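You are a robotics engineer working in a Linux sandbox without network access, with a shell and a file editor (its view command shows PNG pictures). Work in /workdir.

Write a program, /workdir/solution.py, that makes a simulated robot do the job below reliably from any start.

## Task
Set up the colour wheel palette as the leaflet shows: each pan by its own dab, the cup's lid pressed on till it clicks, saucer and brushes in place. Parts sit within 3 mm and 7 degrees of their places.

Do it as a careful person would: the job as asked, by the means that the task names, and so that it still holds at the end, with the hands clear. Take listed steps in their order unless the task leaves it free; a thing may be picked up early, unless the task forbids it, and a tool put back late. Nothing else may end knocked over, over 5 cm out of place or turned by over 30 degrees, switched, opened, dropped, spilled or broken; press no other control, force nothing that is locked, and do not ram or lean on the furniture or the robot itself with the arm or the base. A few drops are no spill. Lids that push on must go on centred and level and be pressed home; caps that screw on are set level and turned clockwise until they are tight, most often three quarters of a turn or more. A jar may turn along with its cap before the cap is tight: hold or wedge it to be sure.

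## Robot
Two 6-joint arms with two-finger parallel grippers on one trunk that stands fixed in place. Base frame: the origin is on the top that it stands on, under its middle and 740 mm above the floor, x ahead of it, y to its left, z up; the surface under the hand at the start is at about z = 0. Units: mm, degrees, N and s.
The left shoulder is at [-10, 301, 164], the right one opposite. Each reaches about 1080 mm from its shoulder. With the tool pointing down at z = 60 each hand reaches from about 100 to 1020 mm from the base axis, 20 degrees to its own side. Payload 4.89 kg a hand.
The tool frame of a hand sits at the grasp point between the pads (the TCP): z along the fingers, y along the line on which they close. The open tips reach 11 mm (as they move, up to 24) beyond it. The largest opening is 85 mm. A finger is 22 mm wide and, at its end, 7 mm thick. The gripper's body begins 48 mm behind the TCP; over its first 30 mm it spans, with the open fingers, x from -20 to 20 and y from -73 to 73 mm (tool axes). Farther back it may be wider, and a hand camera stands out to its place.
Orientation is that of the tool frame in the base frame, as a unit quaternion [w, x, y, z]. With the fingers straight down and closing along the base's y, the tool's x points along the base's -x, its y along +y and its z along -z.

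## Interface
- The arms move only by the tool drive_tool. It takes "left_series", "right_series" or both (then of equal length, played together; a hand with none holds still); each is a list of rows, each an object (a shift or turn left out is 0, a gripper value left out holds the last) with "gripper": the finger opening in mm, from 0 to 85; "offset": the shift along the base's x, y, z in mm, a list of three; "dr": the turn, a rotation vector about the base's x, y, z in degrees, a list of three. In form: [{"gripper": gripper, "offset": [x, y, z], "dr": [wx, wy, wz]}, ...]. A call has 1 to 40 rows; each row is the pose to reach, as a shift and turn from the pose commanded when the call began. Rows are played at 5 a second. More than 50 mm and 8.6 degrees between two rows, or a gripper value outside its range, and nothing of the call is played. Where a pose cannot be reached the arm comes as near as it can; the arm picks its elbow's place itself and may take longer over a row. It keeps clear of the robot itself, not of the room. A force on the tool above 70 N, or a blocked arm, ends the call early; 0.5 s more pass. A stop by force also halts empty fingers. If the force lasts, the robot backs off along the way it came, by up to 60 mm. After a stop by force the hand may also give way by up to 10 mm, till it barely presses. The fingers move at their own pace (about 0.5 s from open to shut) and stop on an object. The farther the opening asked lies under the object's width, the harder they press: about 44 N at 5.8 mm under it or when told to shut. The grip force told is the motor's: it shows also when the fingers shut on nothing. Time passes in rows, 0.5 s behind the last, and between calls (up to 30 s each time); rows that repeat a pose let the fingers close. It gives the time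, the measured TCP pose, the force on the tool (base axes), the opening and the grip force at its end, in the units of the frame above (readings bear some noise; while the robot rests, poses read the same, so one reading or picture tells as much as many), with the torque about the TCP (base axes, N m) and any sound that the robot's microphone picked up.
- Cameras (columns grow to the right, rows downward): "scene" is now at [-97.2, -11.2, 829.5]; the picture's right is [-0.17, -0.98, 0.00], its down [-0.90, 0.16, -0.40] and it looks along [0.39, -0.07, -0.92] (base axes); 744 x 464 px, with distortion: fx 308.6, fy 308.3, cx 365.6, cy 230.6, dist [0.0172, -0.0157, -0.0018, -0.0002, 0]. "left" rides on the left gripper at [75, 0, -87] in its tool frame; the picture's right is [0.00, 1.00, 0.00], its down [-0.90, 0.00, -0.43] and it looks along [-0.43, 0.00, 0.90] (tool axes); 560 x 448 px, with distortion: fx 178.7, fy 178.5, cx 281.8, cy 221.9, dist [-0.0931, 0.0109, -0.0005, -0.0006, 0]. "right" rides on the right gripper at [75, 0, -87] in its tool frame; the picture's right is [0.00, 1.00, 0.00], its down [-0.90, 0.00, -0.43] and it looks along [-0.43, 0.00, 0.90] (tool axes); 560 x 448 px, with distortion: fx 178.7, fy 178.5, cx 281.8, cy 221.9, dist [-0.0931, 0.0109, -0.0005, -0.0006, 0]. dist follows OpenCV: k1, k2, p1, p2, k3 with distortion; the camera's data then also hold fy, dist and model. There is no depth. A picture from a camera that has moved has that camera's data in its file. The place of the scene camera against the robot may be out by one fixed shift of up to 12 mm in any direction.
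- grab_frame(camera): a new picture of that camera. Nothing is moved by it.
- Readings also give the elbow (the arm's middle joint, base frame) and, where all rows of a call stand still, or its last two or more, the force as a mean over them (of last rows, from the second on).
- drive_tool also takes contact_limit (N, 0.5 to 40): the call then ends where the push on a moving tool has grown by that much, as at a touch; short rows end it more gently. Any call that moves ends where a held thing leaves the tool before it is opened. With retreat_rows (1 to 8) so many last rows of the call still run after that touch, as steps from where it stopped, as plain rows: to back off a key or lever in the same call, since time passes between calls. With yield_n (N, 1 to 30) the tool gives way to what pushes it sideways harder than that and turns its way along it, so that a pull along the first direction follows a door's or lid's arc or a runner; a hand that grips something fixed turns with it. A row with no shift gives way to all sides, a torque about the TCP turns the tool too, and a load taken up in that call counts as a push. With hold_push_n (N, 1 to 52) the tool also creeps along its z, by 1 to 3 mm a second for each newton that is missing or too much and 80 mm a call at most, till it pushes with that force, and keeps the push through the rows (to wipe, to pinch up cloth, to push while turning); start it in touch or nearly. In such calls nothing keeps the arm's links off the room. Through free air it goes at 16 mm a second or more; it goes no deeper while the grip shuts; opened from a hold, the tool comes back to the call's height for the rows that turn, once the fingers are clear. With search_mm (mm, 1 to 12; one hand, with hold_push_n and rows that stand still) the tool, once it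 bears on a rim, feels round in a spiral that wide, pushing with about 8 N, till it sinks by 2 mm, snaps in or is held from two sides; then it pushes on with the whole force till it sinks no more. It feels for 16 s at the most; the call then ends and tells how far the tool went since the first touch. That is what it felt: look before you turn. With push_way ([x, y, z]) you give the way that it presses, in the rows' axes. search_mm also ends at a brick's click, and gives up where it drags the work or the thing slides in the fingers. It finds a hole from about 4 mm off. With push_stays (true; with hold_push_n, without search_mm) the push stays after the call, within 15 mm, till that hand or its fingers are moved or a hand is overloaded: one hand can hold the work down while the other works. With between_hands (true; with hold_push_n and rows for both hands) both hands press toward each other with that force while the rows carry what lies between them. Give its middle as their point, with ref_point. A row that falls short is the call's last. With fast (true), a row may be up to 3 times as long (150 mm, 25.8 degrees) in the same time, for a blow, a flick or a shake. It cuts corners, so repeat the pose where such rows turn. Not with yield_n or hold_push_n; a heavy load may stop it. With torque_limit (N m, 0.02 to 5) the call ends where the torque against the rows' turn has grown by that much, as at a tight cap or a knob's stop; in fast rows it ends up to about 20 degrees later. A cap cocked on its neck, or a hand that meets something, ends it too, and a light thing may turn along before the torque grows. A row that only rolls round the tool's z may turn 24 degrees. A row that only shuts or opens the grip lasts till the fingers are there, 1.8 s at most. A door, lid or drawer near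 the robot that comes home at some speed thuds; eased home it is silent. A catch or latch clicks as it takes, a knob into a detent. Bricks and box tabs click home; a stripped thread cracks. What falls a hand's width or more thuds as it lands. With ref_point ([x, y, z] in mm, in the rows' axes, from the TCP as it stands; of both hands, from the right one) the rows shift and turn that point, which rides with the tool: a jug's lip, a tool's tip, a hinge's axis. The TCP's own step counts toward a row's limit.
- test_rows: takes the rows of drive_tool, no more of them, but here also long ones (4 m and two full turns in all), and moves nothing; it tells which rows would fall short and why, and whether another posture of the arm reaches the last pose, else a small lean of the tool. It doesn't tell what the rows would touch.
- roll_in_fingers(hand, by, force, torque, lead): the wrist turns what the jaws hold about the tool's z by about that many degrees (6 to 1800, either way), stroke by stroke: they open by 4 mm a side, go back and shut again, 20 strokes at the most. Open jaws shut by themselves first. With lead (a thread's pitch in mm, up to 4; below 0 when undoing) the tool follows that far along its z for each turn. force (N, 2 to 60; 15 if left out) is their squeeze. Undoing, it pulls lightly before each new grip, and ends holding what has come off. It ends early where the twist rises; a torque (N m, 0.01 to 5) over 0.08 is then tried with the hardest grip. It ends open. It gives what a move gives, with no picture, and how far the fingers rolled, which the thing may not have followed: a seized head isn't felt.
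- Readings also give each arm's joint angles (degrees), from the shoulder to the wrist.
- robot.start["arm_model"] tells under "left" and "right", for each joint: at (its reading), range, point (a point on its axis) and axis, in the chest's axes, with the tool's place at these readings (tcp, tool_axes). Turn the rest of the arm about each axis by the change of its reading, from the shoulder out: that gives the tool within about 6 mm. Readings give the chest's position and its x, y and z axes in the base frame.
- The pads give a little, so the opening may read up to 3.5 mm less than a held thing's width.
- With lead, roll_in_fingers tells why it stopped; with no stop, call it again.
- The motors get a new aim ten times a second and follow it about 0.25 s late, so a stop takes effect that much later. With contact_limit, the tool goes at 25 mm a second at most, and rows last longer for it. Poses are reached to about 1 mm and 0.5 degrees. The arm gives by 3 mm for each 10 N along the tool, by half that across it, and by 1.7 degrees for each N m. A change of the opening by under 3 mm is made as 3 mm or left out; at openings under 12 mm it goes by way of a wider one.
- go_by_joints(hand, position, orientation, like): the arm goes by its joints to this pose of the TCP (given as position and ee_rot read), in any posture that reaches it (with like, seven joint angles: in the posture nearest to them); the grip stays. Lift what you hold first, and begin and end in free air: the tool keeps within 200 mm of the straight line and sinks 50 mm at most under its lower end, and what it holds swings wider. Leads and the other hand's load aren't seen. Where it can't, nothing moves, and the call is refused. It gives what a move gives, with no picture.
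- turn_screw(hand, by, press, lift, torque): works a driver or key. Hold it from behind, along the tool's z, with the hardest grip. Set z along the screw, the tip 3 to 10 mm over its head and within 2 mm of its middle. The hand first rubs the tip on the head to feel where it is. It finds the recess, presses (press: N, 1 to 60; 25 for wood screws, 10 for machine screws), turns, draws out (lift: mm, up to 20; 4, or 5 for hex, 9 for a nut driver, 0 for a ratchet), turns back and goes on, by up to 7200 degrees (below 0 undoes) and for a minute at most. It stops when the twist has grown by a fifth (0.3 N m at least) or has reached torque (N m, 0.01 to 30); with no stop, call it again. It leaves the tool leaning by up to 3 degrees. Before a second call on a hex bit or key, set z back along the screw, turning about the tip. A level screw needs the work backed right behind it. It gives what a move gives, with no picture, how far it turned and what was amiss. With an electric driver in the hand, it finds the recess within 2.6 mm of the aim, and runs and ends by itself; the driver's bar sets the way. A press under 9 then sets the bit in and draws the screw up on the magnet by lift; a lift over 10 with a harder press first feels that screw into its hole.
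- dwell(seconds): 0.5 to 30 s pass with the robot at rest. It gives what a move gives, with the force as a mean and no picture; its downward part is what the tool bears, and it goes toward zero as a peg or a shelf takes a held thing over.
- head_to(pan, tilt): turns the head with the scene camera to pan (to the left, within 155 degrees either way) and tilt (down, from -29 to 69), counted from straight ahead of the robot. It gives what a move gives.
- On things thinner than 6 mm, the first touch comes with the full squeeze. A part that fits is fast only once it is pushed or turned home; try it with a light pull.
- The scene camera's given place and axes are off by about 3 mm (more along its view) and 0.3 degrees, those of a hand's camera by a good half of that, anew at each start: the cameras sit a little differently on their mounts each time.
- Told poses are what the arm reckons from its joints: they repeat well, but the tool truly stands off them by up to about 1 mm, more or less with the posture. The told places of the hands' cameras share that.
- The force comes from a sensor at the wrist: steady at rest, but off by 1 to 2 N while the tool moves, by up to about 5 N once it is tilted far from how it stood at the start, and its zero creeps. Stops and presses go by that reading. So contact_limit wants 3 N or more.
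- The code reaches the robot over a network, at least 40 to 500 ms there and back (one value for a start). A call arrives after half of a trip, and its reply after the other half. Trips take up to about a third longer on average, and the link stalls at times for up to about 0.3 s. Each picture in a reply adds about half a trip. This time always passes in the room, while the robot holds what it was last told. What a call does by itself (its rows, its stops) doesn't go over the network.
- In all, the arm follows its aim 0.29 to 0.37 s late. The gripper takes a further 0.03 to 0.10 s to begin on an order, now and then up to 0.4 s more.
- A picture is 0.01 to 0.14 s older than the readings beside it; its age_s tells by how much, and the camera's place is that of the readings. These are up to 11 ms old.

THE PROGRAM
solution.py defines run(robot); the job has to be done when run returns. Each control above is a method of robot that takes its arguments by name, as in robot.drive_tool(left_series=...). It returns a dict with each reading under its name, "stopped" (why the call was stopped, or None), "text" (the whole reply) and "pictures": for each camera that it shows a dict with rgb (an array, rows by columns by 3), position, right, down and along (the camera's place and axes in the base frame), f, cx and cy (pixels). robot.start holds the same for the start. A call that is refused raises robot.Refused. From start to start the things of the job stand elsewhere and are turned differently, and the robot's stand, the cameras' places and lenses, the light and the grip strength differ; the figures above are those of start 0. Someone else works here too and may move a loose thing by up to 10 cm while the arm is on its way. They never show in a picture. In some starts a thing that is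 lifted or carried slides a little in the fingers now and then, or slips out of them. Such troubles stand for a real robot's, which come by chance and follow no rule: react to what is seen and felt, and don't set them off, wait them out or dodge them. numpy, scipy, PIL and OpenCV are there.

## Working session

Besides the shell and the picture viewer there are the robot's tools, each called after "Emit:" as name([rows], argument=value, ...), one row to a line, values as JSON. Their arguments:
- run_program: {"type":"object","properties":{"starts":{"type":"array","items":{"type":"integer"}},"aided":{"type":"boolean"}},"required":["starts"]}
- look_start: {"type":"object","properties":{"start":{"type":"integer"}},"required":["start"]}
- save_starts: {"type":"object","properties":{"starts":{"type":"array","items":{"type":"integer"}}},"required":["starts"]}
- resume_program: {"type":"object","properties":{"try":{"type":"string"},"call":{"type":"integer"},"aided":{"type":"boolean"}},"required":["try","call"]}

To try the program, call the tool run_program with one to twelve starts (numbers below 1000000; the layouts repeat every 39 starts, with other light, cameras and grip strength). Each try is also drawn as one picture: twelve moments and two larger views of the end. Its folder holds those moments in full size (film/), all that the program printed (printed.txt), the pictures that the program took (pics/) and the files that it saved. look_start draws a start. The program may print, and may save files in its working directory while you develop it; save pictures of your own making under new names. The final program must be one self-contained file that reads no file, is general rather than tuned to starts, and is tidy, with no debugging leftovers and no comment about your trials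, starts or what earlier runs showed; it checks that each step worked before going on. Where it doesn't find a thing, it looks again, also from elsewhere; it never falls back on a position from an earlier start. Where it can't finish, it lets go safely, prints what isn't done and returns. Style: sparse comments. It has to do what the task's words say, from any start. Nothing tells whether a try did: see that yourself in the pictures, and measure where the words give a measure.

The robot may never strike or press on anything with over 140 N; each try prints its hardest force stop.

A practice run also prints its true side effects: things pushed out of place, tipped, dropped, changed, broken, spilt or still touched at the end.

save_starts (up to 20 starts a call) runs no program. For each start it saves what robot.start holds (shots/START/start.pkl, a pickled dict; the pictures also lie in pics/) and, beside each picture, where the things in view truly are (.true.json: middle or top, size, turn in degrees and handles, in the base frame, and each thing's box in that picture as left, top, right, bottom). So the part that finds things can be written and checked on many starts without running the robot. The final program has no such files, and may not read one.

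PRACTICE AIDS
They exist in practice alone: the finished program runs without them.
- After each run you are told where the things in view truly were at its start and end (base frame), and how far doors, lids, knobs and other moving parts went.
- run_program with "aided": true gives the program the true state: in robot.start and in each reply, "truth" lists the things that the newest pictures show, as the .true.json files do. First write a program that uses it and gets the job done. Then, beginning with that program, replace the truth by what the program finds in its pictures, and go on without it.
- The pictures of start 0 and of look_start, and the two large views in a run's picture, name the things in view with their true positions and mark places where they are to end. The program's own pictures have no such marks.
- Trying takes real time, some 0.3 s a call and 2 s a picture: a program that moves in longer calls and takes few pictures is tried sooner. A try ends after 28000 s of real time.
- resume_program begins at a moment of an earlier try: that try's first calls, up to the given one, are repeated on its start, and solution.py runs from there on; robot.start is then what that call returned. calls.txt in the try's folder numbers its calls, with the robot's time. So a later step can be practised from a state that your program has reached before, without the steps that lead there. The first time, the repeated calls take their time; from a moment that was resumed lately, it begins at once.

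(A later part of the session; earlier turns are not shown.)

```bash
cd /workdir && cat src/d_job.py
```

```text
# ---------------------------------------------------------------- the job

def back(T, distance):
    return T @ frame(-distance * UP)


class Region:
    """A patch of the table, or the palette's deck, with the views that show it."""

    def __init__(self, views, middle, half, deck):
        self.views, self.middle, self.half, self.deck = views, middle, half, deck
        self.ground = PALETTE_TOP - 3 if deck else MAT - 2

    def area(self, step):
        return [middle + np.arange(-half, half, step) for middle, half in zip(self.middle, self.half)]


class Job:
    def __init__(self, robot):
        self.robot, self.state = robot, robot.start
        self.arms = [Arm(self, 'left', 1), Arm(self, 'right', -1)]
        self.parts = leaflet_parts(self.on_deck)
        self.cup, self.lid = (next(part for part in self.parts if part.name == name) for name in ('cup', 'lid'))
        self.palette, self.middle_y, self.surveys, self.clicked = None, 0., 0, False
        self.holders = []

    def listen(self, reply):
        if self.cup.done and re.search('heard:.*(snap|click)', reply['text']):
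            self.clicked = True

    # ------------------------------------------------------------ the room

    def furniture_distance(self, p):
        """Distance to the leaflet behind the palette, the back wall, the side panel and the table."""
        x, y, z = p[..., 0], p[..., 1] - self.middle_y, p[..., 2]
        leaflet = np.max([(440 + .55 * z - x) * .87, z - 285, abs(y) - 310], 0)
        return np.min([leaflet, 700 - x, np.max([545 - y, z - 240, 190 - x], 0), z], 0)

    def deck(self):
        return [block(apply(self.palette, (x, 0, 0)), PALETTE_TOP, radius)
                for x, radius in ((0, 110), (-136, 31), (95, 45))]

    def blocks(self, skip=None, deck=True):
        found = [block(apply(self.palette, (123.6, y, 0)), SOCKET_TOP, 13) for y in (-33.1, 33.1)]
        if not self.surveys:
            found += [block((300, self.middle_y + y), 150, 0, (170, 150)) for y in (-330, 330)]
        for part in self.parts:
            if part is not skip and part.pose is not None and all(part is not arm.held for arm in self.arms):
                found += part.blocks()
                if part.lost and isinstance(part, Brush):
                    found.append(block(self.seat(part)[:3, 3], 150, 10))
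        return found + self.holders + self.deck() * deck

    def on_deck(self, p):
        return block_distance(p * [1, 1, 0], self.deck()) < 0

    def sunk(self, part, T):
        """How deep the part would reach into the table or the palette at that pose."""
        return (WELL_FLOOR if self.on_deck(part.middle(T)) else 0) - 1 - part.lowest(T)

    def grounded(self, part, T):
        return shifted(T, max(self.sunk(part, T), 0) * UP)

    def plausible(self, part, T):
        return self.sunk(part, T) < 5 and not part.doubted(T)

    def seat(self, part):
        return self.palette @ part.seat

    def rise(self):
        """Lifts hands that start low, perhaps behind the leaflet, straight up."""
        for arm in self.arms:
            if arm.pose[2, 3] < 335 and arm.line(shifted(arm.pose, (340 - arm.pose[2, 3]) * UP), 30):
                raise Trouble('the hand cannot rise')

    def park(self, arm):
        goal = tool_pose([370, self.middle_y + arm.side * 400, 220, 90 * arm.side, 0, 0])
        if arm.off(goal)[0] > 5:
            arm.travel(goal, None if arm.held else 85.)

    # ------------------------------------------------------------ finding things

    def place_palette(self, views, start, reaches=(7, 4, 2, 1)):
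        x, backing = fit_palette(views, start, reaches)
        if len(backing) > 50 and backing.mean() > .42:
            self.palette = flat_pose(x)
            return True
        return False

    def palette_coords(self):
        return np.r_[self.palette[:2, 3], heading(self.palette[:3, 0])]

    def find_palette(self):
        pictures = self.robot.start['pictures']
        views = [View(pictures['scene'])] + [View(pictures[arm.name], arm) for arm in self.arms]
        for pan, tilt in ((0, 66), (20, 60), (-20, 60), (None, None)):
            score, x = max((spot_palette(view) for view in views), key=lambda found: found[0])
            if score > .5:
                self.palette, self.middle_y = flat_pose(x), x[1]
                return
            if pan is not None:
                self.state = self.robot.head_to(pan=pan, tilt=tilt)
                views = [View(self.robot.grab_frame(camera='scene')['pictures']['scene'])]
        raise Trouble('the palette is not in sight')

    def track_palette(self, arm, view):
        """Updates the palette's pose from the view; returns False if that took a look from elsewhere."""
        if self.place_palette([view], self.palette_coords()):
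            return True
        for variant in range(3):
            score, x = spot_palette(view)
            if score > .5 and self.place_palette([view], x):
                return variant == 0
            arm.travel(shifted(self.lookout(arm, variant), 60 * UP))
            view = arm.look()
        raise Trouble('the palette is not in sight')

    def lookout(self, arm, variant=0):
        x, y, yaw = ((375, 250, 0), (400, 330, -25), (350, 160, 30), (400, 480, 60))[variant]
        return tool_pose([x, self.middle_y + arm.side * y, 220, yaw * arm.side, 0, 0])

    def circle_palette(self, arm):
        """Views of the palette from three sides, as far as the arm gets there."""
        views = []
        tall = self.surveys and any((part.done or part.lost) and isinstance(part, Brush) for part in self.parts)
        for yaw in arm.side * np.array([60, -30, -120]):
            place = self.palette[:3, 3] + yawed(yaw)[:, 0] * 60 + UP * (205 if tall else 125)
            try:
                arm.travel(tool_pose([*place, yaw, 0, 0]), 85.)
                views.append(arm.look())
            except NoWay:
                continue
        return views

    def calibrate(self, arm):
        """Learns from the palette where the hand's camera really sits and what its colour cast is."""
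        views = self.circle_palette(arm)
        if len(views) > 1:
            x, backing = fit_palette(views, self.palette_coords(), (7, 4, 2, 1, 1), arm)
            if backing.mean() > .42 and norm(x[4:]) < 7:
                arm.camera_shift, self.palette = x[4:], flat_pose(x)
            arm.white = white_balance(views, self.palette)

    def overlook(self, arm, variant, with_deck):
        """Looks at the arm's side of the table, and perhaps the palette's deck; leaves the arm parked."""
        self.park(arm.other)
        arm.travel(self.lookout(arm, variant), 85.)
        views, regions, outer = [arm.look()], [], variant == 3
        if not outer:
            self.track_palette(arm, views[0])
        if not self.surveys:
            self.middle_y = self.palette[1, 3]
            self.calibrate(arm)
        elif with_deck:
            regions.append(Region(self.circle_palette(arm), self.palette[:2, 3], (175, 175), True))
        self.park(arm)
        middle = (315, self.middle_y + arm.side * (600 if outer else 260))
        return [r for r in regions if r.views] + [Region(views + [arm.look()], middle, (255, 300), False)]

    def survey(self, arms, variant=0):
        """Looks over those arms' sides for the lost parts and for the loose ones believed to be there."""
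        regions = [region for arm in arms for region in self.overlook(arm, variant, arm is arms[0])]
        self.surveys += 1
        wanted = [part for part in self.parts
                  if not part.done and (part.lost or (variant == 0 and self.arms_for(part)[0] in arms))]
        for part in wanted:
            part.lost = True
        for part in wanted:
            if not isinstance(part, Pan):
                self.find_by_colour(part, regions)
        self.find_pans([part for part in wanted if isinstance(part, Pan)], regions)
        for part in wanted:
            if part.lost:
                self.find_fallen(part, regions)

    def candidates(self, regions, spot, count):
        """The best places from spot in each region at which a lost part could be, as (score, pose, views)."""
        known = STAND + [b for part in self.parts if not part.lost for b in part.blocks()]
        for region in regions:
            found = []
            for score, T in sorted(spot(region.views, region.area, region.ground), key=lambda f: -f[0]):
                p = apply(T, 8 * UP) * [1, 1, 0]
                inside = block_distance(p, self.deck())
                if (block_distance(p, known) > 4 and self.furniture_distance(p + 10 * UP - [25, 0, 0]) > 5
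                        and (inside < 12 if region.deck else inside > 4)):
                    found.append((score, T, region.views))
            yield from found[:count]

    def find_by_colour(self, part, regions):
        for score, T, views in sorted(self.candidates(regions, part.spot, 6), key=lambda f: -f[0]):
            if score > .55:
                T, backing = part.measure(views, T)
                if np.nanmax(np.r_[backing, 0]) > .35 and part.coloured(views, T) > .45 and self.plausible(part, T):
                    return part.found(self.grounded(part, T), views)

    def find_pans(self, pans, regions):
        def spot(views, area, ground):
            tops = spot_rectangles(views, *area(1.25), ground + 17, (16, 10))
            return [(score, shifted(T, -17 * UP)) for score, T in tops]

        if not pans:
            return
        found, costs = [], []
        for score, start, views in self.candidates(regions, spot, 14):
            T, backing = pans[0].measure(views, start)
            middle, looks = pans[0].middle(T), pans[0].looks(views, T)
            doubt = (5 * max(1.4 - score - np.nan_to_num(backing).max(), 0)
                     + max(abs(middle[2] - start[2, 3] - 8) - 6, 0) / 2)
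            new = all(norm(middle - pans[0].middle(other)) > 14 for other, _ in found)
            if new and pans[0].upright(T):
                found.append((self.grounded(pans[0], T), views))
                costs.append([pan.unlike(looks, T) + doubt if self.plausible(pan, T) else 9 for pan in pans])
        costs = np.vstack(costs + [np.full((len(pans), len(pans)), 4.)])
        for k, n in zip(*linear_sum_assignment(costs)):
            if k < len(found):
                pans[n].found(*found[k])

    def find_fallen(self, part, regions, least=1.3):
        for score, T, views in self.candidates(regions, part.spot_fallen, 4):
            T, backing = part.measure(views, T)
            if part.coloured(views, T) > .5 and self.plausible(part, T):
                rating = score / 2 + mean_backing(backing) + part.coloured(views, T) / 2
                part.hunches.append((rating, self.grounded(part, T), views))
        part.follow_hunch(least)

    def find_beside(self, pan, view):
        """Searches a close view for a clear sight of the pan near where it was believed to be."""
        before, middle = pan.pose, pan.middle(pan.pose)
        regions = [Region([view], middle[:2], (55, 55), self.on_deck(middle))]
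        self.find_pans([pan], regions)
        if pan.lost:
            self.find_fallen(pan, regions, 1.5)
        if pan.lost or not pan.measure([view], pan.pose)[1][0] > .5:
            pan.pose, pan.lost, pan.hunches = before, True, []

    def arms_for(self, part):
        """Both arms, the one on the part's side first."""
        left = part.pose is None or part.pose[1, 3] > self.middle_y
        return self.arms if left else self.arms[::-1]

    def search(self, part):
        for variant in range(4):
            self.survey(self.arms_for(part)[:1] if variant == 0 else self.arms, variant)
            if part.lost and variant == 0 and isinstance(part, Brush):
                before = part.pose
                self.inspect(part)
                part.pose = before if part.lost else part.pose
            if not part.lost:
                return
            part.misses = part.misses[:len(part.misses) * (variant == 0)]
        part.follow_hunch(1.15)
        if part.lost:
            raise NoWay('not found')

    def look_across(self, arm, part, *tools):
        """A view of the part from another side than those from which the camera sees it at these tool poses."""
        middle = part.middle(part.pose)
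        yaw, top = arm.coords(tools[-1])[3], middle[2] + part.rest(part.pose)[1][2] / 2
        turn, ahead, aside, up = (a.ravel() for a in np.meshgrid(
            range(-120, 121, 30), (-20, 30, 80), (-60, 0, 60), (65, 115)))
        turned = yawed(yaw + turn)
        poses = frame(middle * [1, 1, 0] + (turned @ np.c_[ahead, aside, top + up][..., None])[..., 0], turned @ DOWN)
        rays = (poses @ CAMERA)[:, :3] - middle
        apart = np.min([angle_between(rays, (tool @ CAMERA)[:3] - middle) for tool in tools], 0)
        slant = angle_between(rays, UP)
        cost = (np.maximum(45 - apart, 0) / 8 + abs(turn) / 90 + norm(rays) / 60
                + np.maximum(slant - 30, 0) / 8 + np.maximum(part.least_slant - slant, 0))
        room = arm.clearance(poses, self.blocks(), max(arm.width, 40))
        for k in [k for k in np.argsort(cost) if room[k] > 12][:4]:
            try:
                arm.travel(poses[k], max(arm.width, 40))
                return [arm.look()]
            except NoWay:
                continue
        return []

    def observe(self, part, views):
        """Measures the part again; the newest view must show it about where it was believed to be."""
        T, backing = part.measure(views, part.pose)
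        colour = max(part.coloured(views[-1:], T), part.coloured(part.views + views, T) * (backing[-1] > .42))
        if not (backing[-1] > .33 and colour > .5 and self.sunk(part, T) < 6):
            part.missed()
            if isinstance(part, Pan):
                self.find_beside(part, views[-1])
            raise Trouble('it is not where it was')
        part.pose = self.grounded(part, T)

    def look_closely(self, part):
        """Measures the part again from two sides, close by."""
        arm, views = self.arms_for(part)[0], []
        self.park(arm.other)
        for _ in range(2):
            views += self.look_across(arm, part, arm.pose)
        if views:
            self.observe(part, views if len(views) > 1 else part.views + views)
            part.found(part.pose, views)

    # ------------------------------------------------------------ choosing a grip

    def seat_poses(self, arm, part, grip, width):
        """The tool poses that put the held part in its place, as (room, pose)."""
        poses = self.seat(part) @ frame(R=yawed(np.array(part.seat_turns, float))) @ grip
        blocks = self.blocks(part, deck=False)
        room = np.min([arm.clearance(T, blocks, width + 5, np.zeros((0, 4)))
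                       for T in (poses, shifted(poses, (part.depth + 25) * UP))], 0)
        return list(zip(room, poses))

    def options(self, arm, part, level, direct):
        """The best few (grip, width, opening) for that arm; direct ones can also set the part in its place."""
< truncated lines 312-342 >
...eld (arm, *option, direct)
        part.lost = True
        raise NoWay('no grip can be reached')

    def reach_for(self, part):
        """Brings an open hand to just above the part."""
        for arm, grip, width, opening, direct in self.grip_choices(part):
            goal = part.pose @ grip
            try:
                arm.travel(back(goal, part.above), opening)
            except NoWay:
                continue
            if arm.reaches(np.array([back(goal, d) for d in np.linspace(part.above, 0, 4)])):
                return arm, grip, width, direct

    # ------------------------------------------------------------ handling

    def pick(self, part):
        """Takes the part up; returns the arm, and whether the grip will do to set the part in its place."""
        try:
            arm, grip, *_ = next(self.grip_choices(part))
        except NoWay:
            self.look_closely(part)
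            arm, grip, *_ = next(self.grip_choices(part))
        views = self.look_across(arm, part, back(part.pose @ grip, part.above))
        if views:
            self.observe(part, part.views + views)
        for _ in range(4):
            arm, grip, width, direct = self.reach_for(part)
            views.append(arm.look())
            self.observe(part, views if len(views) > 1 else part.views + views)
            shift, turn = arm.off(back(part.pose @ grip, part.above))
            if shift < 4 and turn < 6:
                break
        else:
            part.lost = True
            raise Trouble('the looks at it do not agree')
        part.views, goal = views, part.pose @ grip
        part.tried_grips.append(grip)
        arm.settle(back(goal, part.above - 4))
        arm.line(goal, 6, contact_limit=6)
        if arm.off(goal)[0] > 4.5:
            raise Trouble('the fingers met something')
        arm.fingers(width - part.squeeze)
        if not width - part.squeeze + .7 < arm.reading('opening') < width + 3:
            opening = arm.reading('opening')
            part.missed()
            arm.fingers(max(opening, width) + 10)
            raise Trouble(f'the grip missed ({opening} mm)')
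        grip = inverse(part.pose) @ arm.pose
        if isinstance(part, Brush):
            self.holders += part.holder()
        arm.take(part, grip)
        if arm.line(shifted(arm.pose, (part.depth + 22) * UP), 12):
            raise Trouble('stopped while lifting')
        arm.check_hold()
        return arm, direct

    def carry_over(self, arm, part):
        """Brings the part over its place and returns the turn about its axis with which it is to go in."""
        seats = self.seat_poses(arm, part, arm.grip, arm.width)
        costs = [max(7 - room, 0) / 1.5 + abs(arm.coords(T)[3] - arm.coords(arm.pose)[3]) / 90 for room, T in seats]
        for k in [k for k in np.argsort(costs) if seats[k][0] > 1][:5]:
            try:
                arm.travel(shifted(seats[k][1], (part.depth + 22) * UP))
            except NoWay:
                continue
            if arm.reaches(np.array([shifted(seats[k][1], d * UP) for d in (20, 10, 0)])):
                return frame(R=yawed(part.seat_turns[k]))
        raise NoWay('its place cannot be reached with this grip')

    def measure_in_hand(self, arm, view):
        """Corrects the grip by where the picture shows the held part."""
        part, tool = arm.held, view.tool
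        start = tool @ inverse(arm.grip)
        play, swivel, reaches = [4, .5, .7], [.5, 2, .5], NARROW
        if isinstance(part, Brush):
            if angle_between(start[:3, 2], -tool[:3, 2]) < 24:
                return
            play, swivel, reaches = [.3, .3, .3], [.5, 8, .5], (10, *WIDE)

        def prior(T):
            shift = (part.middle(T) - part.middle(start)) @ tool[:3, :3]
            return np.r_[shift / play, rotvec(T[:3, :3] @ start[:3, :3].T) @ tool[:3, :3] / swivel]

        T, backing = part.fit([view], start, reaches, prior)
        if len(backing[0]) > 8 and backing[0].mean() > .45:
            arm.take(part, inverse(T) @ tool)

    def insert(self, arm, part):
        turn = self.carry_over(arm, part)
        view = arm.look()
        if not self.track_palette(arm, view):
            turn = self.carry_over(arm, part)
        for spiral in (4, 8):
            arm.check_hold()
            self.measure_in_hand(arm, view)
            goal = self.seat(part) @ turn @ arm.grip
            arm.settle(shifted(goal, (part.depth + 6) * UP))
            if self.lower(arm, part, goal, spiral):
                return
            arm.line(shifted(goal, (part.depth + 22) * UP))
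            view = arm.look()
            self.place_palette([view], self.palette_coords())
        raise Trouble('it does not go in')

    def lower(self, arm, part, goal, spiral):
        """Lowers the held part by touch; where it bears on a rim, feels round for the way in."""
        def is_in(slack):
            return arm.pose[2, 3] < goal[2, 3] + part.depth * slack or (part is self.lid and self.clicked)

        for force in part.pushes:
            arm.line(shifted(arm.pose, (goal[2, 3] - 4 - arm.pose[2, 3]) * UP), 1.5, contact_limit=force)
            arm.check_hold()
            if is_in(.55 if part is self.lid else .3):
                return True
        arm.drive([{'offset': [0, 0, 0]}] * 2, hold_push_n=8, search_mm=spiral, push_way=[0, 0, -1])
        return is_in(.55)

    def withdraw(self, arm, part):
        """Opens the fingers and backs away from the part; less widely and more slowly beside a neighbour."""
        tight = arm.clearance(arm.pose, self.blocks(part, deck=False), arm.width + 7, np.zeros((0, 4)))[0] < 3
        arm.let_go(arm.width + (4.5 if tight else 7))
        goal = back(arm.pose, part.above + 4)
        if tight or arm.line(goal, 12, contact_limit=15):
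            arm.line(goal, 2.5, contact_limit=15)

    def press_lid(self, arm):
        """Presses on the lid with both fingertips, unless they feel it sitting cocked on the rim."""
        width = 32.
        top = apply(self.seat(self.lid), UP * (self.lid.size[2] + fingertip(width)))
        goal = tool_pose([*top, arm.coords(arm.pose)[3], 0, 0])
        arm.line(shifted(goal, 16 * UP))
        arm.fingers(width)
        arm.line(shifted(goal, -4 * UP), 1.5, contact_limit=4)
        touch = arm.pose
        presses = ((18, 34), (24, 40)) if touch[2, 3] < goal[2, 3] + 5 else ()
        for depth, force in presses:
            arm.line(shifted(touch, -depth * UP), 1., contact_limit=force)
            arm.line(shifted(touch, 2 * UP))
            if self.clicked:
                break
        arm.line(shifted(goal, 20 * UP))
        arm.fingers(65)

    def set_aside(self, arm):
        """Puts the held part down on free table, as nearly upright as the hand can."""
        part, blocks = arm.held, self.blocks()
        yaw, lean = (a.ravel() for a in np.meshgrid(range(-180, 180, 30), range(-70, 71, 5)))
        lying = frame(R=yawed(yaw) @ rotation(np.outer(lean, [0, 1, 0])) @ DOWN) @ inverse(arm.grip)
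        cost = np.array([part.awkward(T) for T in lying]) + abs(lean) / 20
        lying[:, :3, 3] = [-part.middle(T) * [1, 1, 0] - part.lowest(T) * UP + T[:3, 3] for T in lying]
        spots = [np.array([x, self.middle_y + arm.side * y, 0]) for x in (490, 540) for y in (390, 440)]
        for spot in sorted(spots, key=lambda p: -min(block_distance(p, blocks), 70))[:3]:
            tools = shifted(lying, spot) @ arm.grip
            room = arm.clearance(shifted(tools, 7 * UP), blocks, arm.width + 7, np.zeros((0, 4)))
            total = cost + np.maximum(14 - room, 0) / 4 + norm(rotvec(tools[:, :3, :3] @ arm.pose[:3, :3].T)) / 90
            for k in [k for k in np.argsort(total) if room[k] > 3.5][:4]:
                try:
                    arm.travel(shifted(tools[k], 22 * UP))
                except NoWay:
                    continue
                arm.line(shifted(tools[k], -4 * UP), 1.5, contact_limit=4)
                self.withdraw(arm, part)
                part.pose = part.levelled(part.pose)
                part.pose = shifted(part.pose, (spot[2] - part.lowest(part.pose)) * UP)
                return
        raise Trouble('there is nowhere to put it down')

    def at_seat(self, part, view):
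        """A quick check: does this one view agree closely with the part being in its place?"""
        seat = self.seat(part)
        T, backing = part.fit([view], seat, NARROW, lambda T: np.r_[T[2, 3] - seat[2, 3], T[:2, 2] * 50] * 3)
        return (len(backing[0]) > 8 and backing[0].mean() > .5 and norm((T - seat)[:2, 3]) < part.play / 2
                and part.twist(T, seat) < 4 and part.coloured([view], T) > .5)

    def examine(self, part, views):
        """Measures the part near its place from several sides, and notes whether it is in it."""
        seat = self.seat(part)
        T, backing = part.measure(views, seat)
        x, y, z = part.middle(T) - part.middle(seat)
        part.lost = not (np.nanmax(np.r_[backing, 0]) > .33 and part.coloured(views, T) > .5 and z > -5)
        on_rim = part.tilt(T) > 11 or z + part.tilt(T) / 5 > part.play + .3
        part.done = (not part.lost and not on_rim and norm([x, y, max(z, z / -2)]) < part.play
                     and part.twist(T, seat) < 7)
        part.pose, part.views = (seat if part.done or part.lost else T), list(views)

    def confirm(self, arm, part):
        """Checks from two sides, and in doubt from a third, that the part is in its place."""
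        views = [arm.look()]
        for _ in range(2):
            part.pose = self.seat(part)
            views += self.look_across(arm, part, *(view.tool for view in views))
            self.place_palette(views, self.palette_coords())
            self.examine(part, views)
            if part.done:
                return

    def inspect(self, part):
        """Brings a hand's camera close to the part's place and checks it."""
        part.pose = self.seat(part)
        for arm in self.arms_for(part):
            self.park(arm.other)
            if self.look_across(arm, part, arm.pose):
                return self.confirm(arm, part)

    def compare_pans(self, views):
        """Judges the paints in the wells against each other, and notes pans that are in another one's well."""
        pans = [part for part in self.parts if isinstance(part, Pan) and part.done]
        looks = [pan.looks(views, self.seat(pan)) for pan in pans]
        costs = np.array([[min(mismatch(seen, pan.paint, .27), 5) ** 2 for pan in pans] for seen in looks], ndmin=2)
        for well, k in zip(*linear_sum_assignment(costs - 2 * np.eye(len(pans)))):
            if well != k:
                pans[k].found(self.seat(pans[well]), views)
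                pans[k].done = False

    def review(self):
        """Looks all placed parts over once more."""
        arm = min(self.arms, key=lambda arm: norm((arm.pose - self.palette)[:2, 3]))
        self.park(arm.other)
        views = self.circle_palette(arm)
        if views:
            self.track_palette(arm, views[-1])
            self.place_palette(views, self.palette_coords())
            self.compare_pans(views)
        for part in self.parts:
            covered = part is self.cup and self.clicked
            if part.done and not covered and not any(self.at_seat(part, view) for view in views):
                self.inspect(part)

    def in_the_way(self, part):
        """Loose parts that lie where this one is to go."""
        points = apply(self.seat(part), part.balls[:, :3])
        return [other for other in self.parts if not (other is part or other.lost or other.done)
                and block_distance(points, other.blocks()).min() < 0]

    def place(self, part):
        """One try at bringing the part to its place, or a step nearer to it."""
        if part.lost:
            self.search(part)
        if part is not self.lid and norm(part.middle(part.pose) - part.middle(self.seat(part))) < 5:
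            self.inspect(part)
        if part.done or part.lost:
            return
        for other in self.in_the_way(part):
            self.set_aside(self.pick(other)[0])
        arm, direct = self.pick(part)
        if not direct:
            return self.set_aside(arm)
        self.insert(arm, part)
        self.withdraw(arm, part)
        if part is self.lid:
            self.press_lid(arm)
        self.confirm(arm, part)
        if part is self.lid and not self.clicked:
            part.done = False
            raise Trouble('it did not click')

    def put_down(self, arm):
        try:
            self.set_aside(arm)
        except Trouble:
            if arm.held:
                height = arm.held.lowest(arm.pose @ inverse(arm.grip))
                arm.line(shifted(arm.pose, -(height + 3) * UP), 6, contact_limit=5)
                self.withdraw(arm, arm.held)

    def recover(self):
        """After a failed step: puts down what is held and gets the fingers clear."""
        for arm in self.arms:
            try:
                if arm.holds():
                    self.put_down(arm)
                elif arm.held:
                    arm.held.lost = True
                    arm.let_go(arm.width + 7)
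                if arm.pose[2, 3] < 110:
                    arm.line(back(arm.pose, 40), contact_limit=15)
            except Trouble as trouble:
                print(f'{arm.name} hand: {trouble}')

    def attempt(self, what, step, *args):
        """Runs the step; returns what went wrong in it, if anything did."""
        try:
            step(*args)
        except (Trouble, ValueError, IndexError, cv2.error) as trouble:
            print(f'{what}: {trouble}')
            self.recover()
            return trouble

    def wants_work(self, part):
        return not part.done and (part is not self.lid or (self.cup.done and not self.clicked))

    def persist(self, part):
        """Keeps trying to place the part, unless it turns out twice that it cannot be found or reached."""
        dead_ends = 0
        for _ in range(7):
            if self.wants_work(part) and dead_ends < 2:
                dead_ends += isinstance(self.attempt(part.name, self.place, part), NoWay)

    def work(self):
        self.find_palette()
        self.rise()
        for variant in range(3):
            if not self.attempt('survey', self.survey, self.arms, variant):
                break
        for _ in range(3):
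            for part in self.parts:
                self.persist(part)
            self.attempt('last look', self.review)
            if not any(self.wants_work(part) for part in self.parts):
                break
        for arm in self.arms:
            self.attempt(arm.name + ' hand', self.park, arm)


def run(robot):
    job = Job(robot)
    job.attempt('stopped', job.work)
    undone = [part.name for part in job.parts if not part.done]
    print('Not done: ' + ', '.join(undone) if undone else 'Everything is in its place.')
```

```bash
cd /workdir && cat src/b_parts.py
```

```text
# ---------------------------------------------------------------- the parts

MAT = 6.
WIDE, NARROW = (7, 5, 3, 2, 1, 1), (4, 3, 2, 1, 1)


def silhouette(view, T, solid, spacing=2.2):
    """Points of a convex solid (in its own frame) on its outline in the view, with the outward image normals."""
    uv = view.project(apply(T, solid))
    order = cv2.convexHull(uv.astype(np.float32), returnPoints=False)[:, 0]
    order = np.r_[order, order[0]]
    length = np.r_[0, np.cumsum(norm(np.diff(uv[order], axis=0)))]
    count = int(np.clip(length[-1] / spacing, 24, 70))
    at = np.interp((np.arange(count) + .5) / count * length[-1], length, np.arange(len(order)))
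    below = np.minimum(at.astype(int), len(order) - 2)
    a, b, t = order[below], order[below + 1], (at - below)[:, None]
    normals = unit(uv[b] - uv[a])[:, ::-1] * [1, -1]
    return solid[a] * (1 - t) + solid[b] * t, normals * np.sign(dot(normals, uv[a] - uv.mean(0)))[:, None]


def moved(T, x, pivot):
    """The pose T, turned by x[3:6] about its point pivot and shifted by x[:3]."""
    R = rotation(x[3:6]) @ T[:3, :3]
    return frame(apply(T, pivot) + x[:3] - R @ pivot, R)


def leaving(colour):
    """Rates steps out of a patch of that colour, whether lit or shaded."""
    own = tint(colour)

    def slope(inner, outer):
        before, after, lighter = norm(tint(inner) - own), norm(tint(outer) - own), whitening(inner, outer)
        step = np.maximum(lighter, -lighter / 2) + 3 * (after - before)
        return step / (1 + (before / (.04 + .35 * norm(own))) ** 2)

    return slope


def mismatch(looks, paint, spread):
    hue, saturation, lightness = paint
    along, across = looks[:2] @ yawed(hue)[:2, :2]
    return norm(np.array([(along - saturation) / max(.012 + .25 * min(along, saturation), .02),
                          across / (.012 + .06 * saturation), (looks[2] - lightness) / spread]))


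def mean_backing(backing):
    return np.nansum(backing) / max(np.isfinite(backing).sum(), 1)


def crisp(slope):
    """The slope without soft shadow edges, averaged along the outline."""
    def rate(inner, outer):
        steps = slope(inner, outer)
        return cv2.blur(steps - .7 * cv2.blur(steps, (13, 1), borderType=cv2.BORDER_REPLICATE), (1, 3))

    return rate


def best_turns(rate, layers, seens, angles):
    """Rates each top view turned by each angle; gives the best mean rating per cell and the angle that had it."""
    rows, columns = seens[0].shape
    big, maps = int(np.hypot(rows, columns)), []
    for angle in angles:
        turn = cv2.getRotationMatrix2D((columns / 2, rows / 2), angle, 1)
        turn[:, 2] += (big - columns) / 2, (big - rows) / 2
        total = 0
        for image, seen in zip(layers, seens):
            score = rate(cv2.warpAffine(np.float32(image), turn, (big, big)))
            score = cv2.warpAffine(score, turn, (columns, rows), flags=cv2.WARP_INVERSE_MAP)
            total = total + cv2.dilate(score, np.ones((3, 3))) * seen
        maps.append(total / np.maximum(sum(seens), 1.3))
    return cv2.GaussianBlur(np.max(maps, 0), (0, 0), .8), np.array(angles)[np.argmax(maps, 0)]


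def spot_rectangles(views, xs, ys, z, half):
    """Rated poses at which the views show an even rectangle of those half sides with sharp, straight edges."""
    a, b = np.round(np.array(half) / (xs[1] - xs[0])).astype(int)
    kernel = np.array([[-.5, 0, 1, 0, -.5]])

    def size_of(image):
        return np.sqrt(cv2.transform(image * image, np.ones((1, 3))))

    def rate(image):
        ends = cv2.filter2D(cv2.blur(image, (1, 3)), -1, kernel)
        flanks = cv2.filter2D(cv2.blur(image, (3, 1)), -1, kernel.T)
        busy = size_of(ends) + size_of(flanks)
        inside = cv2.blur(busy, (2 * a - 11, max(2 * b - 11, 1))) * 1.3 + .006
        sides = []
        for bend, axis, window, slack, offset in ((ends, 1, (1, 2 * b - 5), (1, 3), a),
                                                  (flanks, 0, (2 * a - 7, 1), (3, 1), b)):
            line = cv2.dilate(size_of(cv2.blur(bend, window)), np.ones(slack))
            clutter = cv2.dilate(cv2.blur(busy, window), np.ones(slack))
            sides += [np.roll(line, s, axis) / (np.roll(clutter, s, axis) + inside) for s in (-offset, offset)]
        return np.sqrt(np.sqrt(np.prod(np.array(sides) + .1, 0))) - .1

    tops, seens = zip(*(view.top_view(xs, ys, z) for view in views))
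    best, angles = best_turns(rate, [shades(rgb) for rgb in tops], seens, range(0, 180, 10))
    return [(score, frame([x, y, z], yawed(angles[at]))) for score, x, y, at in peaks(best, xs, ys, 70, 17)]


class Part:
    """A thing to be placed. Its frame sits in the middle of its underside; pose is where it was last known to be."""
    size = solid = balls = lows = None
    seat_turns = range(0, 360, 20)
    radius, squeeze, depth, level_bonus = 0, 4.5, PALETTE_TOP - WELL_FLOOR, .03
    least_slant, pushes, roll_axis, play = 0, (4, 7), 0, 2.8

    def __init__(self, name, seat):
        self.name, self.seat, self.size = name, seat, np.array(self.size, float)
        self.pose, self.views, self.lost, self.done = None, [], True, False
        self.misses, self.hunches, self.tried_grips = [], [], []

    def found(self, T, views):
        self.pose, self.views, self.lost, self.hunches = T, list(views), False, []

    def follow_hunch(self, least):
        rating, *sighting = max(self.hunches + [(least,)], key=lambda hunch: hunch[0])
        if rating > least:
            self.found(*sighting)

    def missed(self):
        self.lost = True
        self.misses.append(self.middle(self.pose)[:2])

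    def doubted(self, T):
        """Whether the part was believed to be there twice before, and was not."""
        return sum(norm(self.middle(T)[:2] - miss) < 16 for miss in self.misses) > 1

    @staticmethod
    def upright(T):
        return T[2, 2] > .65

    def middle(self, T):
        return apply(T, UP * self.size[2] / 2)

    def rest(self, T):
        """The frame and the size of the part as it lies: z is the axis that is most nearly up."""
        k = abs(T[2, :3]).argmax()
        z, x = np.eye(3)[k] * np.sign(T[2, k]), np.eye(3)[int(k == 0)]
        turn = np.c_[x, np.cross(z, x), z]
        size = self.size @ abs(turn)
        return frame(UP * self.size[2] / 2 - z * size[2] / 2, turn), size

    def tilt(self, T):
        return angle_between((T @ self.rest(T)[0])[:3, 2], UP)

    def twist(self, T, other):
        return 0 if self.radius else abs(wrap(heading(T[:3, 0]) - heading(other[:3, 0]), 180))

    def levelled(self, T):
        return moved(T, np.r_[0, 0, 0, swing((T @ self.rest(T)[0])[:3, 2], UP)], self.solid.mean(0))

    def lowest(self, T):
        return (apply(T, self.balls[:, :3])[:, 2] - self.balls[:, 3]).min()

    def blocks(self):
        middle, yaw = self.middle(self.pose), heading((self.pose @ self.rest(self.pose)[0])[:3, 0])
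        points, size = apply(self.pose, self.balls[:, :3]), self.balls[0, 3]
        reach = (points - middle) @ yawed(yaw)[:, :2]
        if self.round_now():
            return [block(middle, points[:, 2].max() + size, norm(reach).max() + size)]
        return [block(middle, points[:, 2].max() + size, size, abs(reach).max(0), yaw)]

    def round_now(self):
        return self.radius > 0 and abs(self.pose[2, 2]) > .65

    def heights(self):
        """How far above its underside the fingertips may be when they grip it as it lies."""
        return self.lows if self.round_now() or not self.radius else (self.radius - 4.5, self.radius - 3)

    @property
    def above(self):
        return self.rest(self.pose)[1][2] - self.heights()[0] + 14

    def grips(self, level):
        """Ways to hold the part as it lies: costs, tool poses in its frame, widths, openings, and which are exact.

        Level 0 holds it nearly straight, 1 leans the hand, and 2 and 3 also grip it askew or off its middle.
        """
        rest, size = self.rest(self.pose)
        leans = range(-36, 66, (4, 4, 5, 10)[level]) if level else range(-16, 17, 8)
        odd = ([0], [0], (-1, 0, 1), (-2, -1, 0, 1, 2))[level]
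        turns = range(0, 360, (60 if level > 1 else 20) if self.round_now() else 90)
        lean, turn, low, shift, skew, roll = (
            a.ravel() for a in np.meshgrid(leans, turns, self.heights(), np.unique(np.sign(odd)), odd, odd))
        width, length = np.where(turn % 180 == 0, size[[1, 0], None], size[:2, None])
        sin, uneven = np.sin(np.radians(lean)), width / 2 * np.sin(np.radians(12 * abs(roll)))
        low = np.maximum(low, uneven + 1.5)
        R = rotation(np.outer(lean, [0, 1, 0])) @ DOWN
        tip = np.c_[shift * (0 if self.round_now() else np.minimum(.29 * length, 16)) - 11 * sin, 0 * sin,
                    low - 2 * abs(lean) / 65 + 11 * abs(sin) - 10]
        wrist = frame(10 * UP, yawed(turn + 16 * skew) @ rotation(np.outer(roll, [12, 0, 0])))
        reach = fingertip(np.minimum(width, 85) - 2)
        tools = rest @ wrist @ frame(tip - reach[:, None] * R[:, :, 2], R)
        over_rim = tools[:, 2, 3] + reach * tools[:, 2, 2] - 11 * abs(tools[:, 2, 0]) - min(self.depth, self.lows[0])
        slant = angle_between(tools[:, :3, 2], -UP)
        righted = (tools[:, 2, :3] @ (rotation(np.outer(range(-35, 66, 5), [0, 1, 0])) @ DOWN)[:, 2].T).max(1)
        askew = (1 - abs(tools[:, self.roll_axis, 1])) * (not self.upright(self.pose))
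        cost = (5 * askew + slant / (3 if self.round_now() else 8) + 12 * (1 - righted) + (low - low.min()) / 2
                + 2.5 * abs(shift) + 2 * abs(skew) + 3 * abs(roll))
        exact = (skew == 0) & (roll == 0) & (slant < 47) & (over_rim > -2)
        sound = (width < 60) & (low + uneven < size[2] - 4.6)
        return [a[sound] for a in (cost, tools, width, width + 12 + 8 * abs(skew), exact)]

    def awkward(self, T):
        """The cost of being put down in that attitude."""
        tilt = angle_between(T[:3, 2], UP)
        return tilt / 6 if tilt < 28 else 10 + self.tilt(T) / 3 + tilt / 15

    def spot_fallen(self, views, area, ground):
        return []

    def contour(self, view, T):
        return silhouette(view, T, self.solid)

    def fit(self, views, start, reaches, prior):
        """The pose near start that fits the views, and the outline's backing in each view."""
        pivot, spin = self.solid.mean(0), start[:3, 2] * self.radius

        def outline(view, x):
            points, normals = self.contour(view, moved(start, x, pivot))

            def pixels(x):
                return view.project(apply(moved(start, x, pivot), points)) + (x[6] - .4) * normals

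            return pixels, normals, view.scale(apply(start, pivot))

        x, backing = fit_edges(views, outline, np.zeros(7), [crisp(self.slope([v], start)) for v in views], reaches,
                               lambda x: np.r_[prior(moved(start, x, pivot)), x[6] * 3, x[3:6] @ spin])
        return moved(start, x, pivot), backing

    def measure(self, views, start, reaches=WIDE):
        """Fits the part as lying level and as lying tilted; gives the better pose and its backing per view."""
        axis, height, results = self.rest(start)[0][:3, 2], self.middle(start)[2], []
        level_bonus, play = self.level_bonus if self.upright(start) else .1, 8 if len(views) > 1 else 1
        for T, freedom, bonus in ((self.levelled(start), .01, level_bonus), (start, .7, 0)):
            T, backing = self.fit(views, T, reaches,
                                  lambda T: np.r_[(self.middle(T)[2] - height) / play, T[:2, :3] @ axis / freedom])
            results.append((np.mean(np.concatenate([[0]] + backing)) + bonus, T, backing))
        _, T, backing = max(results, key=lambda result: result[0])
        return T, np.array([b.mean() if len(b) > 8 else np.nan for b in backing])


class Pan(Part):
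    size = (34, 22, 16)
    solid = cuboid((-15.7, 15.7), (-9.7, 9.7), (12.5, 15.5))
    body = cuboid((-17, 17), (-11, 11), (0, 12))
    balls = np.c_[cuboid((-14, 0, 14), (-8, 8), (3, 13)), np.full(12, 3.5)]
    seat_turns, lows = (0, 180), (6, 8, 9.5)
    attitudes = [rotation([roll, 0, 0]) @ yawed(yaw)
                 for roll, yaw in ((0, 0), (90, 0), (-90, 0), (180, 0), (90, 90), (-90, 90))]

    def __init__(self, colour, on_deck):
        angle, *self.paint = PAINTS[colour]
        self.on_deck = on_deck
        super().__init__(colour + ' pan', frame(R=yawed(angle)) @ frame([72, 0, WELL_FLOOR]))

    @property
    def roll_axis(self):
        return int(abs(self.pose[2, 0]) > .65)

    def top_face(self, T):
        return self.body[np.argsort(apply(T, self.body)[:, 2])[4:]]

    def contour(self, view, T):
        return silhouette(view, T, self.solid if self.upright(T) else self.top_face(T))

    def colour(self, views, T):
        """The colour of the paint, or of the body's upper face if the pan has fallen over."""
        if self.upright(T):
            points = cuboid(np.linspace(-11, 11, 6), (-5, 0, 5), [15.5])
        else:
            face = self.top_face(T)
            points = np.vstack([face * t + face.mean(0) * (1 - t) for t in (.15, .3, .45, .6)])
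        rgb = seen_colours(views, apply(T, points))
        rgb = rgb[np.argsort(rgb.max(1))][:max((rgb.max(1) < 235).sum(), len(rgb) // 3)]
        return np.median(rgb, 0) if len(rgb) else np.ones(3)

    def slope(self, views, T):
        return leaving(self.colour(views, T)) if self.upright(T) else lambda inner, outer: whitening(outer, inner)

    def looks(self, views, T):
        """Tint of the paint, and its lightness against the surroundings."""
        colour = self.colour(views, T)
        around = seen_colours(views, ring(30) + self.middle(T) * [1, 1, 0] + UP * MAT).mean(1)
        return np.r_[tint(colour), np.log((colour.mean() + 5) / (np.median(np.r_[around, 150]) + 5))]

    def coloured(self, views, T):
        looks = self.looks(views, T)
        if self.upright(T):
            return 1.3 - self.unlike(looks, T, .45) / 5
        return 1.1 - mismatch(looks, BARE_WHITE, .3) / 6 + (self.paint_edge(views, T) - .3) / 2 * (T[2, 2] > -.7)

    def paint_edge(self, views, T):
        """0 to 1: how well the strip of paint shows beside the upper wall of a pan that has fallen over."""
        long_side, _, up = self.rest(T)[0][:3, :3].T
        edge = (np.outer(np.linspace(-.75, .75, 9), long_side) + up) * [15.7, 9.7, 0]
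        rgb = seen_colours(views, apply(T, np.vstack([edge + z * UP for z in (13.5, 14.5)])))
        hue, saturation, lightness = self.paint
        expected = np.r_[2.5 * saturation * yawed(hue)[:2, 0], (lightness - BARE_WHITE[2]) / 3]
        step = (shades(rgb) - shades(self.colour(views, T))) * [1, 1, 1 / 3] / dot(expected, expected)
        along = step @ expected
        across = norm(step * norm(expected) - np.outer(along, unit(expected)))
        return np.clip(along - across, 0, 1).sum() / max(len(rgb), 1)

    def laid(self, T, attitude):
        """The pose in which the pan lies where it is at T, but in another attitude."""
        other = frame(R=yawed(heading((T @ self.rest(T)[0])[:3, 0])) @ attitude)
        aside = (self.middle(T) - self.middle(other)) * [1, 1, 0]
        return shifted(other, aside + (self.lowest(T) - self.lowest(other)) * UP)

    def measure(self, views, start, reaches=WIDE):
        if self.upright(start):
            return Part.measure(self, views, start, reaches)
        starts = [start] + [self.laid(start, attitude) for attitude in self.attitudes]
        return max((Part.measure(self, views, T, reaches) for T in starts),
                   key=lambda found: 2 * mean_backing(found[1]) + min(self.coloured(views, found[0]), 1.1))

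    def spot_fallen(self, views, area, ground):
        found = []
        for k, half, height in ((1, (17, 6.3), 22), (3, (17, 11), 16), (4, (11, 6.3), 34)):
            turn = frame(R=self.attitudes[k])
            for score, face in spot_rectangles(views, *area(1.25), ground + height, half):
                T = face @ turn @ frame(-self.top_face(turn).mean(0))
                found.append((score - mismatch(self.looks(views, T), BARE_WHITE, .3) / 12, T))
        return found

    def unlike(self, looks, T, spread=.27):
        """How unlike this pan's paint those looks at the pose T are; about 1 is usual."""
        own, rival = mismatch(looks, self.paint, spread), mismatch(looks, BARE_WHITE, .25)
        if self.on_deck(T[:3, 3]):
            rival = min(rival, mismatch(looks, EMPTY_WELL, .17))
        return own + 3 * (rival + 1 < own)


class Round(Part):
    """The cup and the saucer; they are measured by the inner edge of their rims."""

    def __init__(self, name, seat, radius, height, rim, low, hue, saturation):
        self.size, self.radius, self.lows = (2 * radius, 2 * radius, height), radius, (low, low + 3)
        self.hue, self.saturation, self.solid = hue, saturation, ring(rim, height, 40)
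        self.balls = np.c_[np.vstack([ring(radius - 4, z, 8) for z in (4, height - 4)]), np.full(16, 4.5)]
        super().__init__(name, seat)

    def slope(self, views, T):
        return whitening

    def coloured(self, views, T):
        rgb = seen_colours(views, apply(T, ring(19, self.size[2])))
        return hue_match(rgb, self.hue, self.saturation).sum() / max(len(rgb), 1)

    def spot(self, views, area, ground):
        """Rated places where the views show a ring of this part's colour and size."""
        xs, ys = area(2.)
        radius = norm(plane(*[np.arange(-44, 44.1, 2)] * 2, 0))
        band, outside = (radius > 14) & (radius < 24), (radius > 35) & (radius < 44)
        kernel, total, count = band / band.sum() - .6 * outside / outside.sum(), 0, 0
        for view in views:
            rgb, seen = view.top_view(xs, ys, self.size[2] + ground)
            total = total + cv2.filter2D(hue_match(rgb, self.hue, self.saturation) * seen, -1, kernel) * seen
            count = count + seen
        total = total / np.maximum(count, 1.3)
        return [(score, frame([x, y, ground])) for score, x, y, _ in peaks(total, xs, ys, 6, 15)]


class Lid(Round):
    level_bonus, squeeze, depth, pushes, play = .05, 6, 8, (4, 8, 16), 4

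    def __init__(self):
        super().__init__('lid', frame([0, 0, WELL_FLOOR + 36]), 26.5, 12, 26.8, 2.5, 54, .15)
        self.solid = np.vstack([ring(26.8, z, 40) for z in (0, 12)])

    def slope(self, views, T):
        def rate(inner, outer):
            red, green, blue = np.moveaxis(inner - outer, -1, 0)
            return np.maximum(((red + green) / 2 - blue) / 70, -blue / 100)

        return rate


class Brush(Part):
    size = (12, 12, 140)
    solid = cuboid([0], [0], (22, 92))
    balls = np.c_[cuboid([0], [0], np.linspace(7, 133, 10)), np.full(10, 7.5)]
    radius, lows, squeeze, depth = 6, [73.5], 8, SOCKET_TOP - WELL_FLOOR
    least_slant, roll_axis, play = 22, 1, 4

    def __init__(self, name, side, red):
        super().__init__(name, frame([123.6, 33.1 * side, WELL_FLOOR]))
        self.red = red

    def awkward(self, T):
        return abs(angle_between(T[:3, 2], UP) - 90) / 3

    def hidden(self, T):
        """How much of the foot is inside a holder."""
        return 22 * (self.upright(T) and T[2, 3] < 20)

    def holder(self):
        return [block(self.pose[:3, 3], 29, 12)] if self.upright(self.pose) else []

    def blocks(self):
        return super().blocks() + self.holder()

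    def handle(self, rgb):
        """Grows with a colour's likeness to this brush's handle."""
        return tint(rgb) @ np.float32([3, -3]) if self.red else -np.log(rgb.max(-1) + 15)

    def slope(self, views, T):
        return lambda inner, outer: self.handle(inner) - self.handle(outer)

    def contour(self, view, T):
        """The flanks of the handle and the fronts of its ends."""
        front = unit(apply(inverse(T), view.origin) * [1, 1, 0])
        side, foot = np.cross(UP, front), self.hidden(T)
        pairs = [(5.4 * s * side + z * UP, s * side) for s in (-1, 1) for z in np.linspace(foot + 12, 86, 14)]
        pairs += [(5 * front * (z > 0) + s * side + z * UP, way * UP)
                  for z, way in ((foot, -1), (92, 1)) for s in (-1.5, 0, 1.5)]
        points, outward = np.array(pairs).transpose(1, 0, 2)
        return points, unit(view.project(apply(T, points + outward)) - view.project(apply(T, points)))

    def evidence(self, views, feet, axis=UP):
        """For each of the feet, how well slanting views show the handle with its ferrule, and a holder round it."""
        total, count, foot = 0, 0, 22 * (axis[2] > .65)
        for view in views:
            ray = view.origin - feet - 100 * axis
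            side = unit(np.cross(axis, ray))
            front = np.cross(side, axis)

            def likeness(z, aside=0):
                return self.handle(view.sample(feet + z * axis + aside * side + 5 * front * (aside == 0))[0])

            flanks = [likeness(z) - np.maximum(likeness(z, -11), likeness(z, 11)) for z in range(foot + 12, 90, 9)]
            ends = np.clip([likeness(85) - likeness(101), likeness(foot + 12) - likeness(foot - 10)], -.3, .5)
            holder = [hue_match(view.sample(feet + 22 * axis + 9 * way)[0], 25, .08) for way in (front, side, -side)]
            weight = view.sample(feet + 60 * axis)[1] * np.clip((angle_between(ray, axis) - 8.5) / 13, 0, 1)
            total = total + weight * np.array([np.clip(flanks, -.3, .5).mean(0) + ends.mean(0), np.mean(holder, 0)])
            count = count + weight
        return total / np.maximum(count, .5)

    def coloured(self, views, T):
        return self.evidence(views, T[None, :3, 3], T[:3, 2])[0, 0] + .1

    def spot(self, views, area, ground):
        xs, ys = area(2.)
        handle, holder = self.evidence(views, plane(xs, ys, MAT))
        score = cv2.GaussianBlur(handle + holder / 2 - .5, (0, 0), .7)
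        return [(score, frame([x, y, MAT])) for score, x, y, _ in peaks(score, xs, ys, 6, 10)]

    def spot_fallen(self, views, area, ground):
        def rate(image):
            ridge = np.clip(image - np.maximum(np.roll(image, 5, 0), np.roll(image, -5, 0)), -.3, .5)
            beyond = np.minimum(*(np.roll(cv2.blur(ridge, (7, 1)), s, 1) for s in (-28, 28)))
            return 2 * cv2.blur(ridge, (43, 1)) - np.maximum(beyond, 0) * 2

        xs, ys = area(2.)
        tops, seens = zip(*(view.top_view(xs, ys, ground + 6) for view in views))
        plain = self.handle(np.float32([[150] * 3]))
        layers = [np.where(seen, self.handle(rgb), plain) for rgb, seen in zip(tops, seens)]
        best, angles = best_turns(rate, layers, seens, range(0, 180, 5))
        return [(score, frame([x, y, ground + 6], yawed(angles[at]) @ rotation([0, 90, 0])) @ frame(-46 * UP))
                for score, x, y, at in peaks(best, xs, ys, 12, 20)]

    def tuft(self, views, T):
        """How much the ferrule and the hair stand out where they would be at this pose."""
        total = 0
        for view in views:
            side = unit(np.cross(T[:3, 2], view.origin - apply(T, 110 * UP)))
            line = apply(T, cuboid([0], [0], range(98, 128, 3)))
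            rgb, seen = view.sample(line + np.multiply.outer([0, -10, 10], side)[:, None])
            total += (np.minimum(norm(shades(rgb[1:]) - shades(rgb[0])).min(0), .4) * seen[0]).mean()
        return total

    def measure(self, views, start, reaches=WIDE):
        if not self.upright(start):
            T, backing = Part.measure(self, views, start, (12, 9, *reaches))
            turned = T @ frame(92 * UP, rotation([180, 0, 0]))
            if self.tuft(views, turned) > self.tuft(views, T):
                return Part.measure(self, views, turned, reaches)
            return T, backing
        T, backing = self.fit(views, start, reaches, lambda T: np.r_[T[2, 3] - start[2, 3], T[:2, 2] * 100])
        slants = [angle_between(view.origin - apply(T, 100 * UP), UP) for view in views]
        return T, np.array([b.mean() if len(b) > 8 and slant > 14 else np.nan for b, slant in zip(backing, slants)])


def leaflet_parts(on_deck):
    return [Pan(colour, on_deck) for colour in PAINTS] + [
        Round('cup', frame([0, 0, WELL_FLOOR]), 24, 44, 22.3, 22, -150, .07), Lid(),
        Round('saucer', frame([-136, 0, WELL_FLOOR]), 24, 18, 21, 7.5, 168, .05),
        Brush('quill brush', -1, False), Brush('wash brush', 1, True)]
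```

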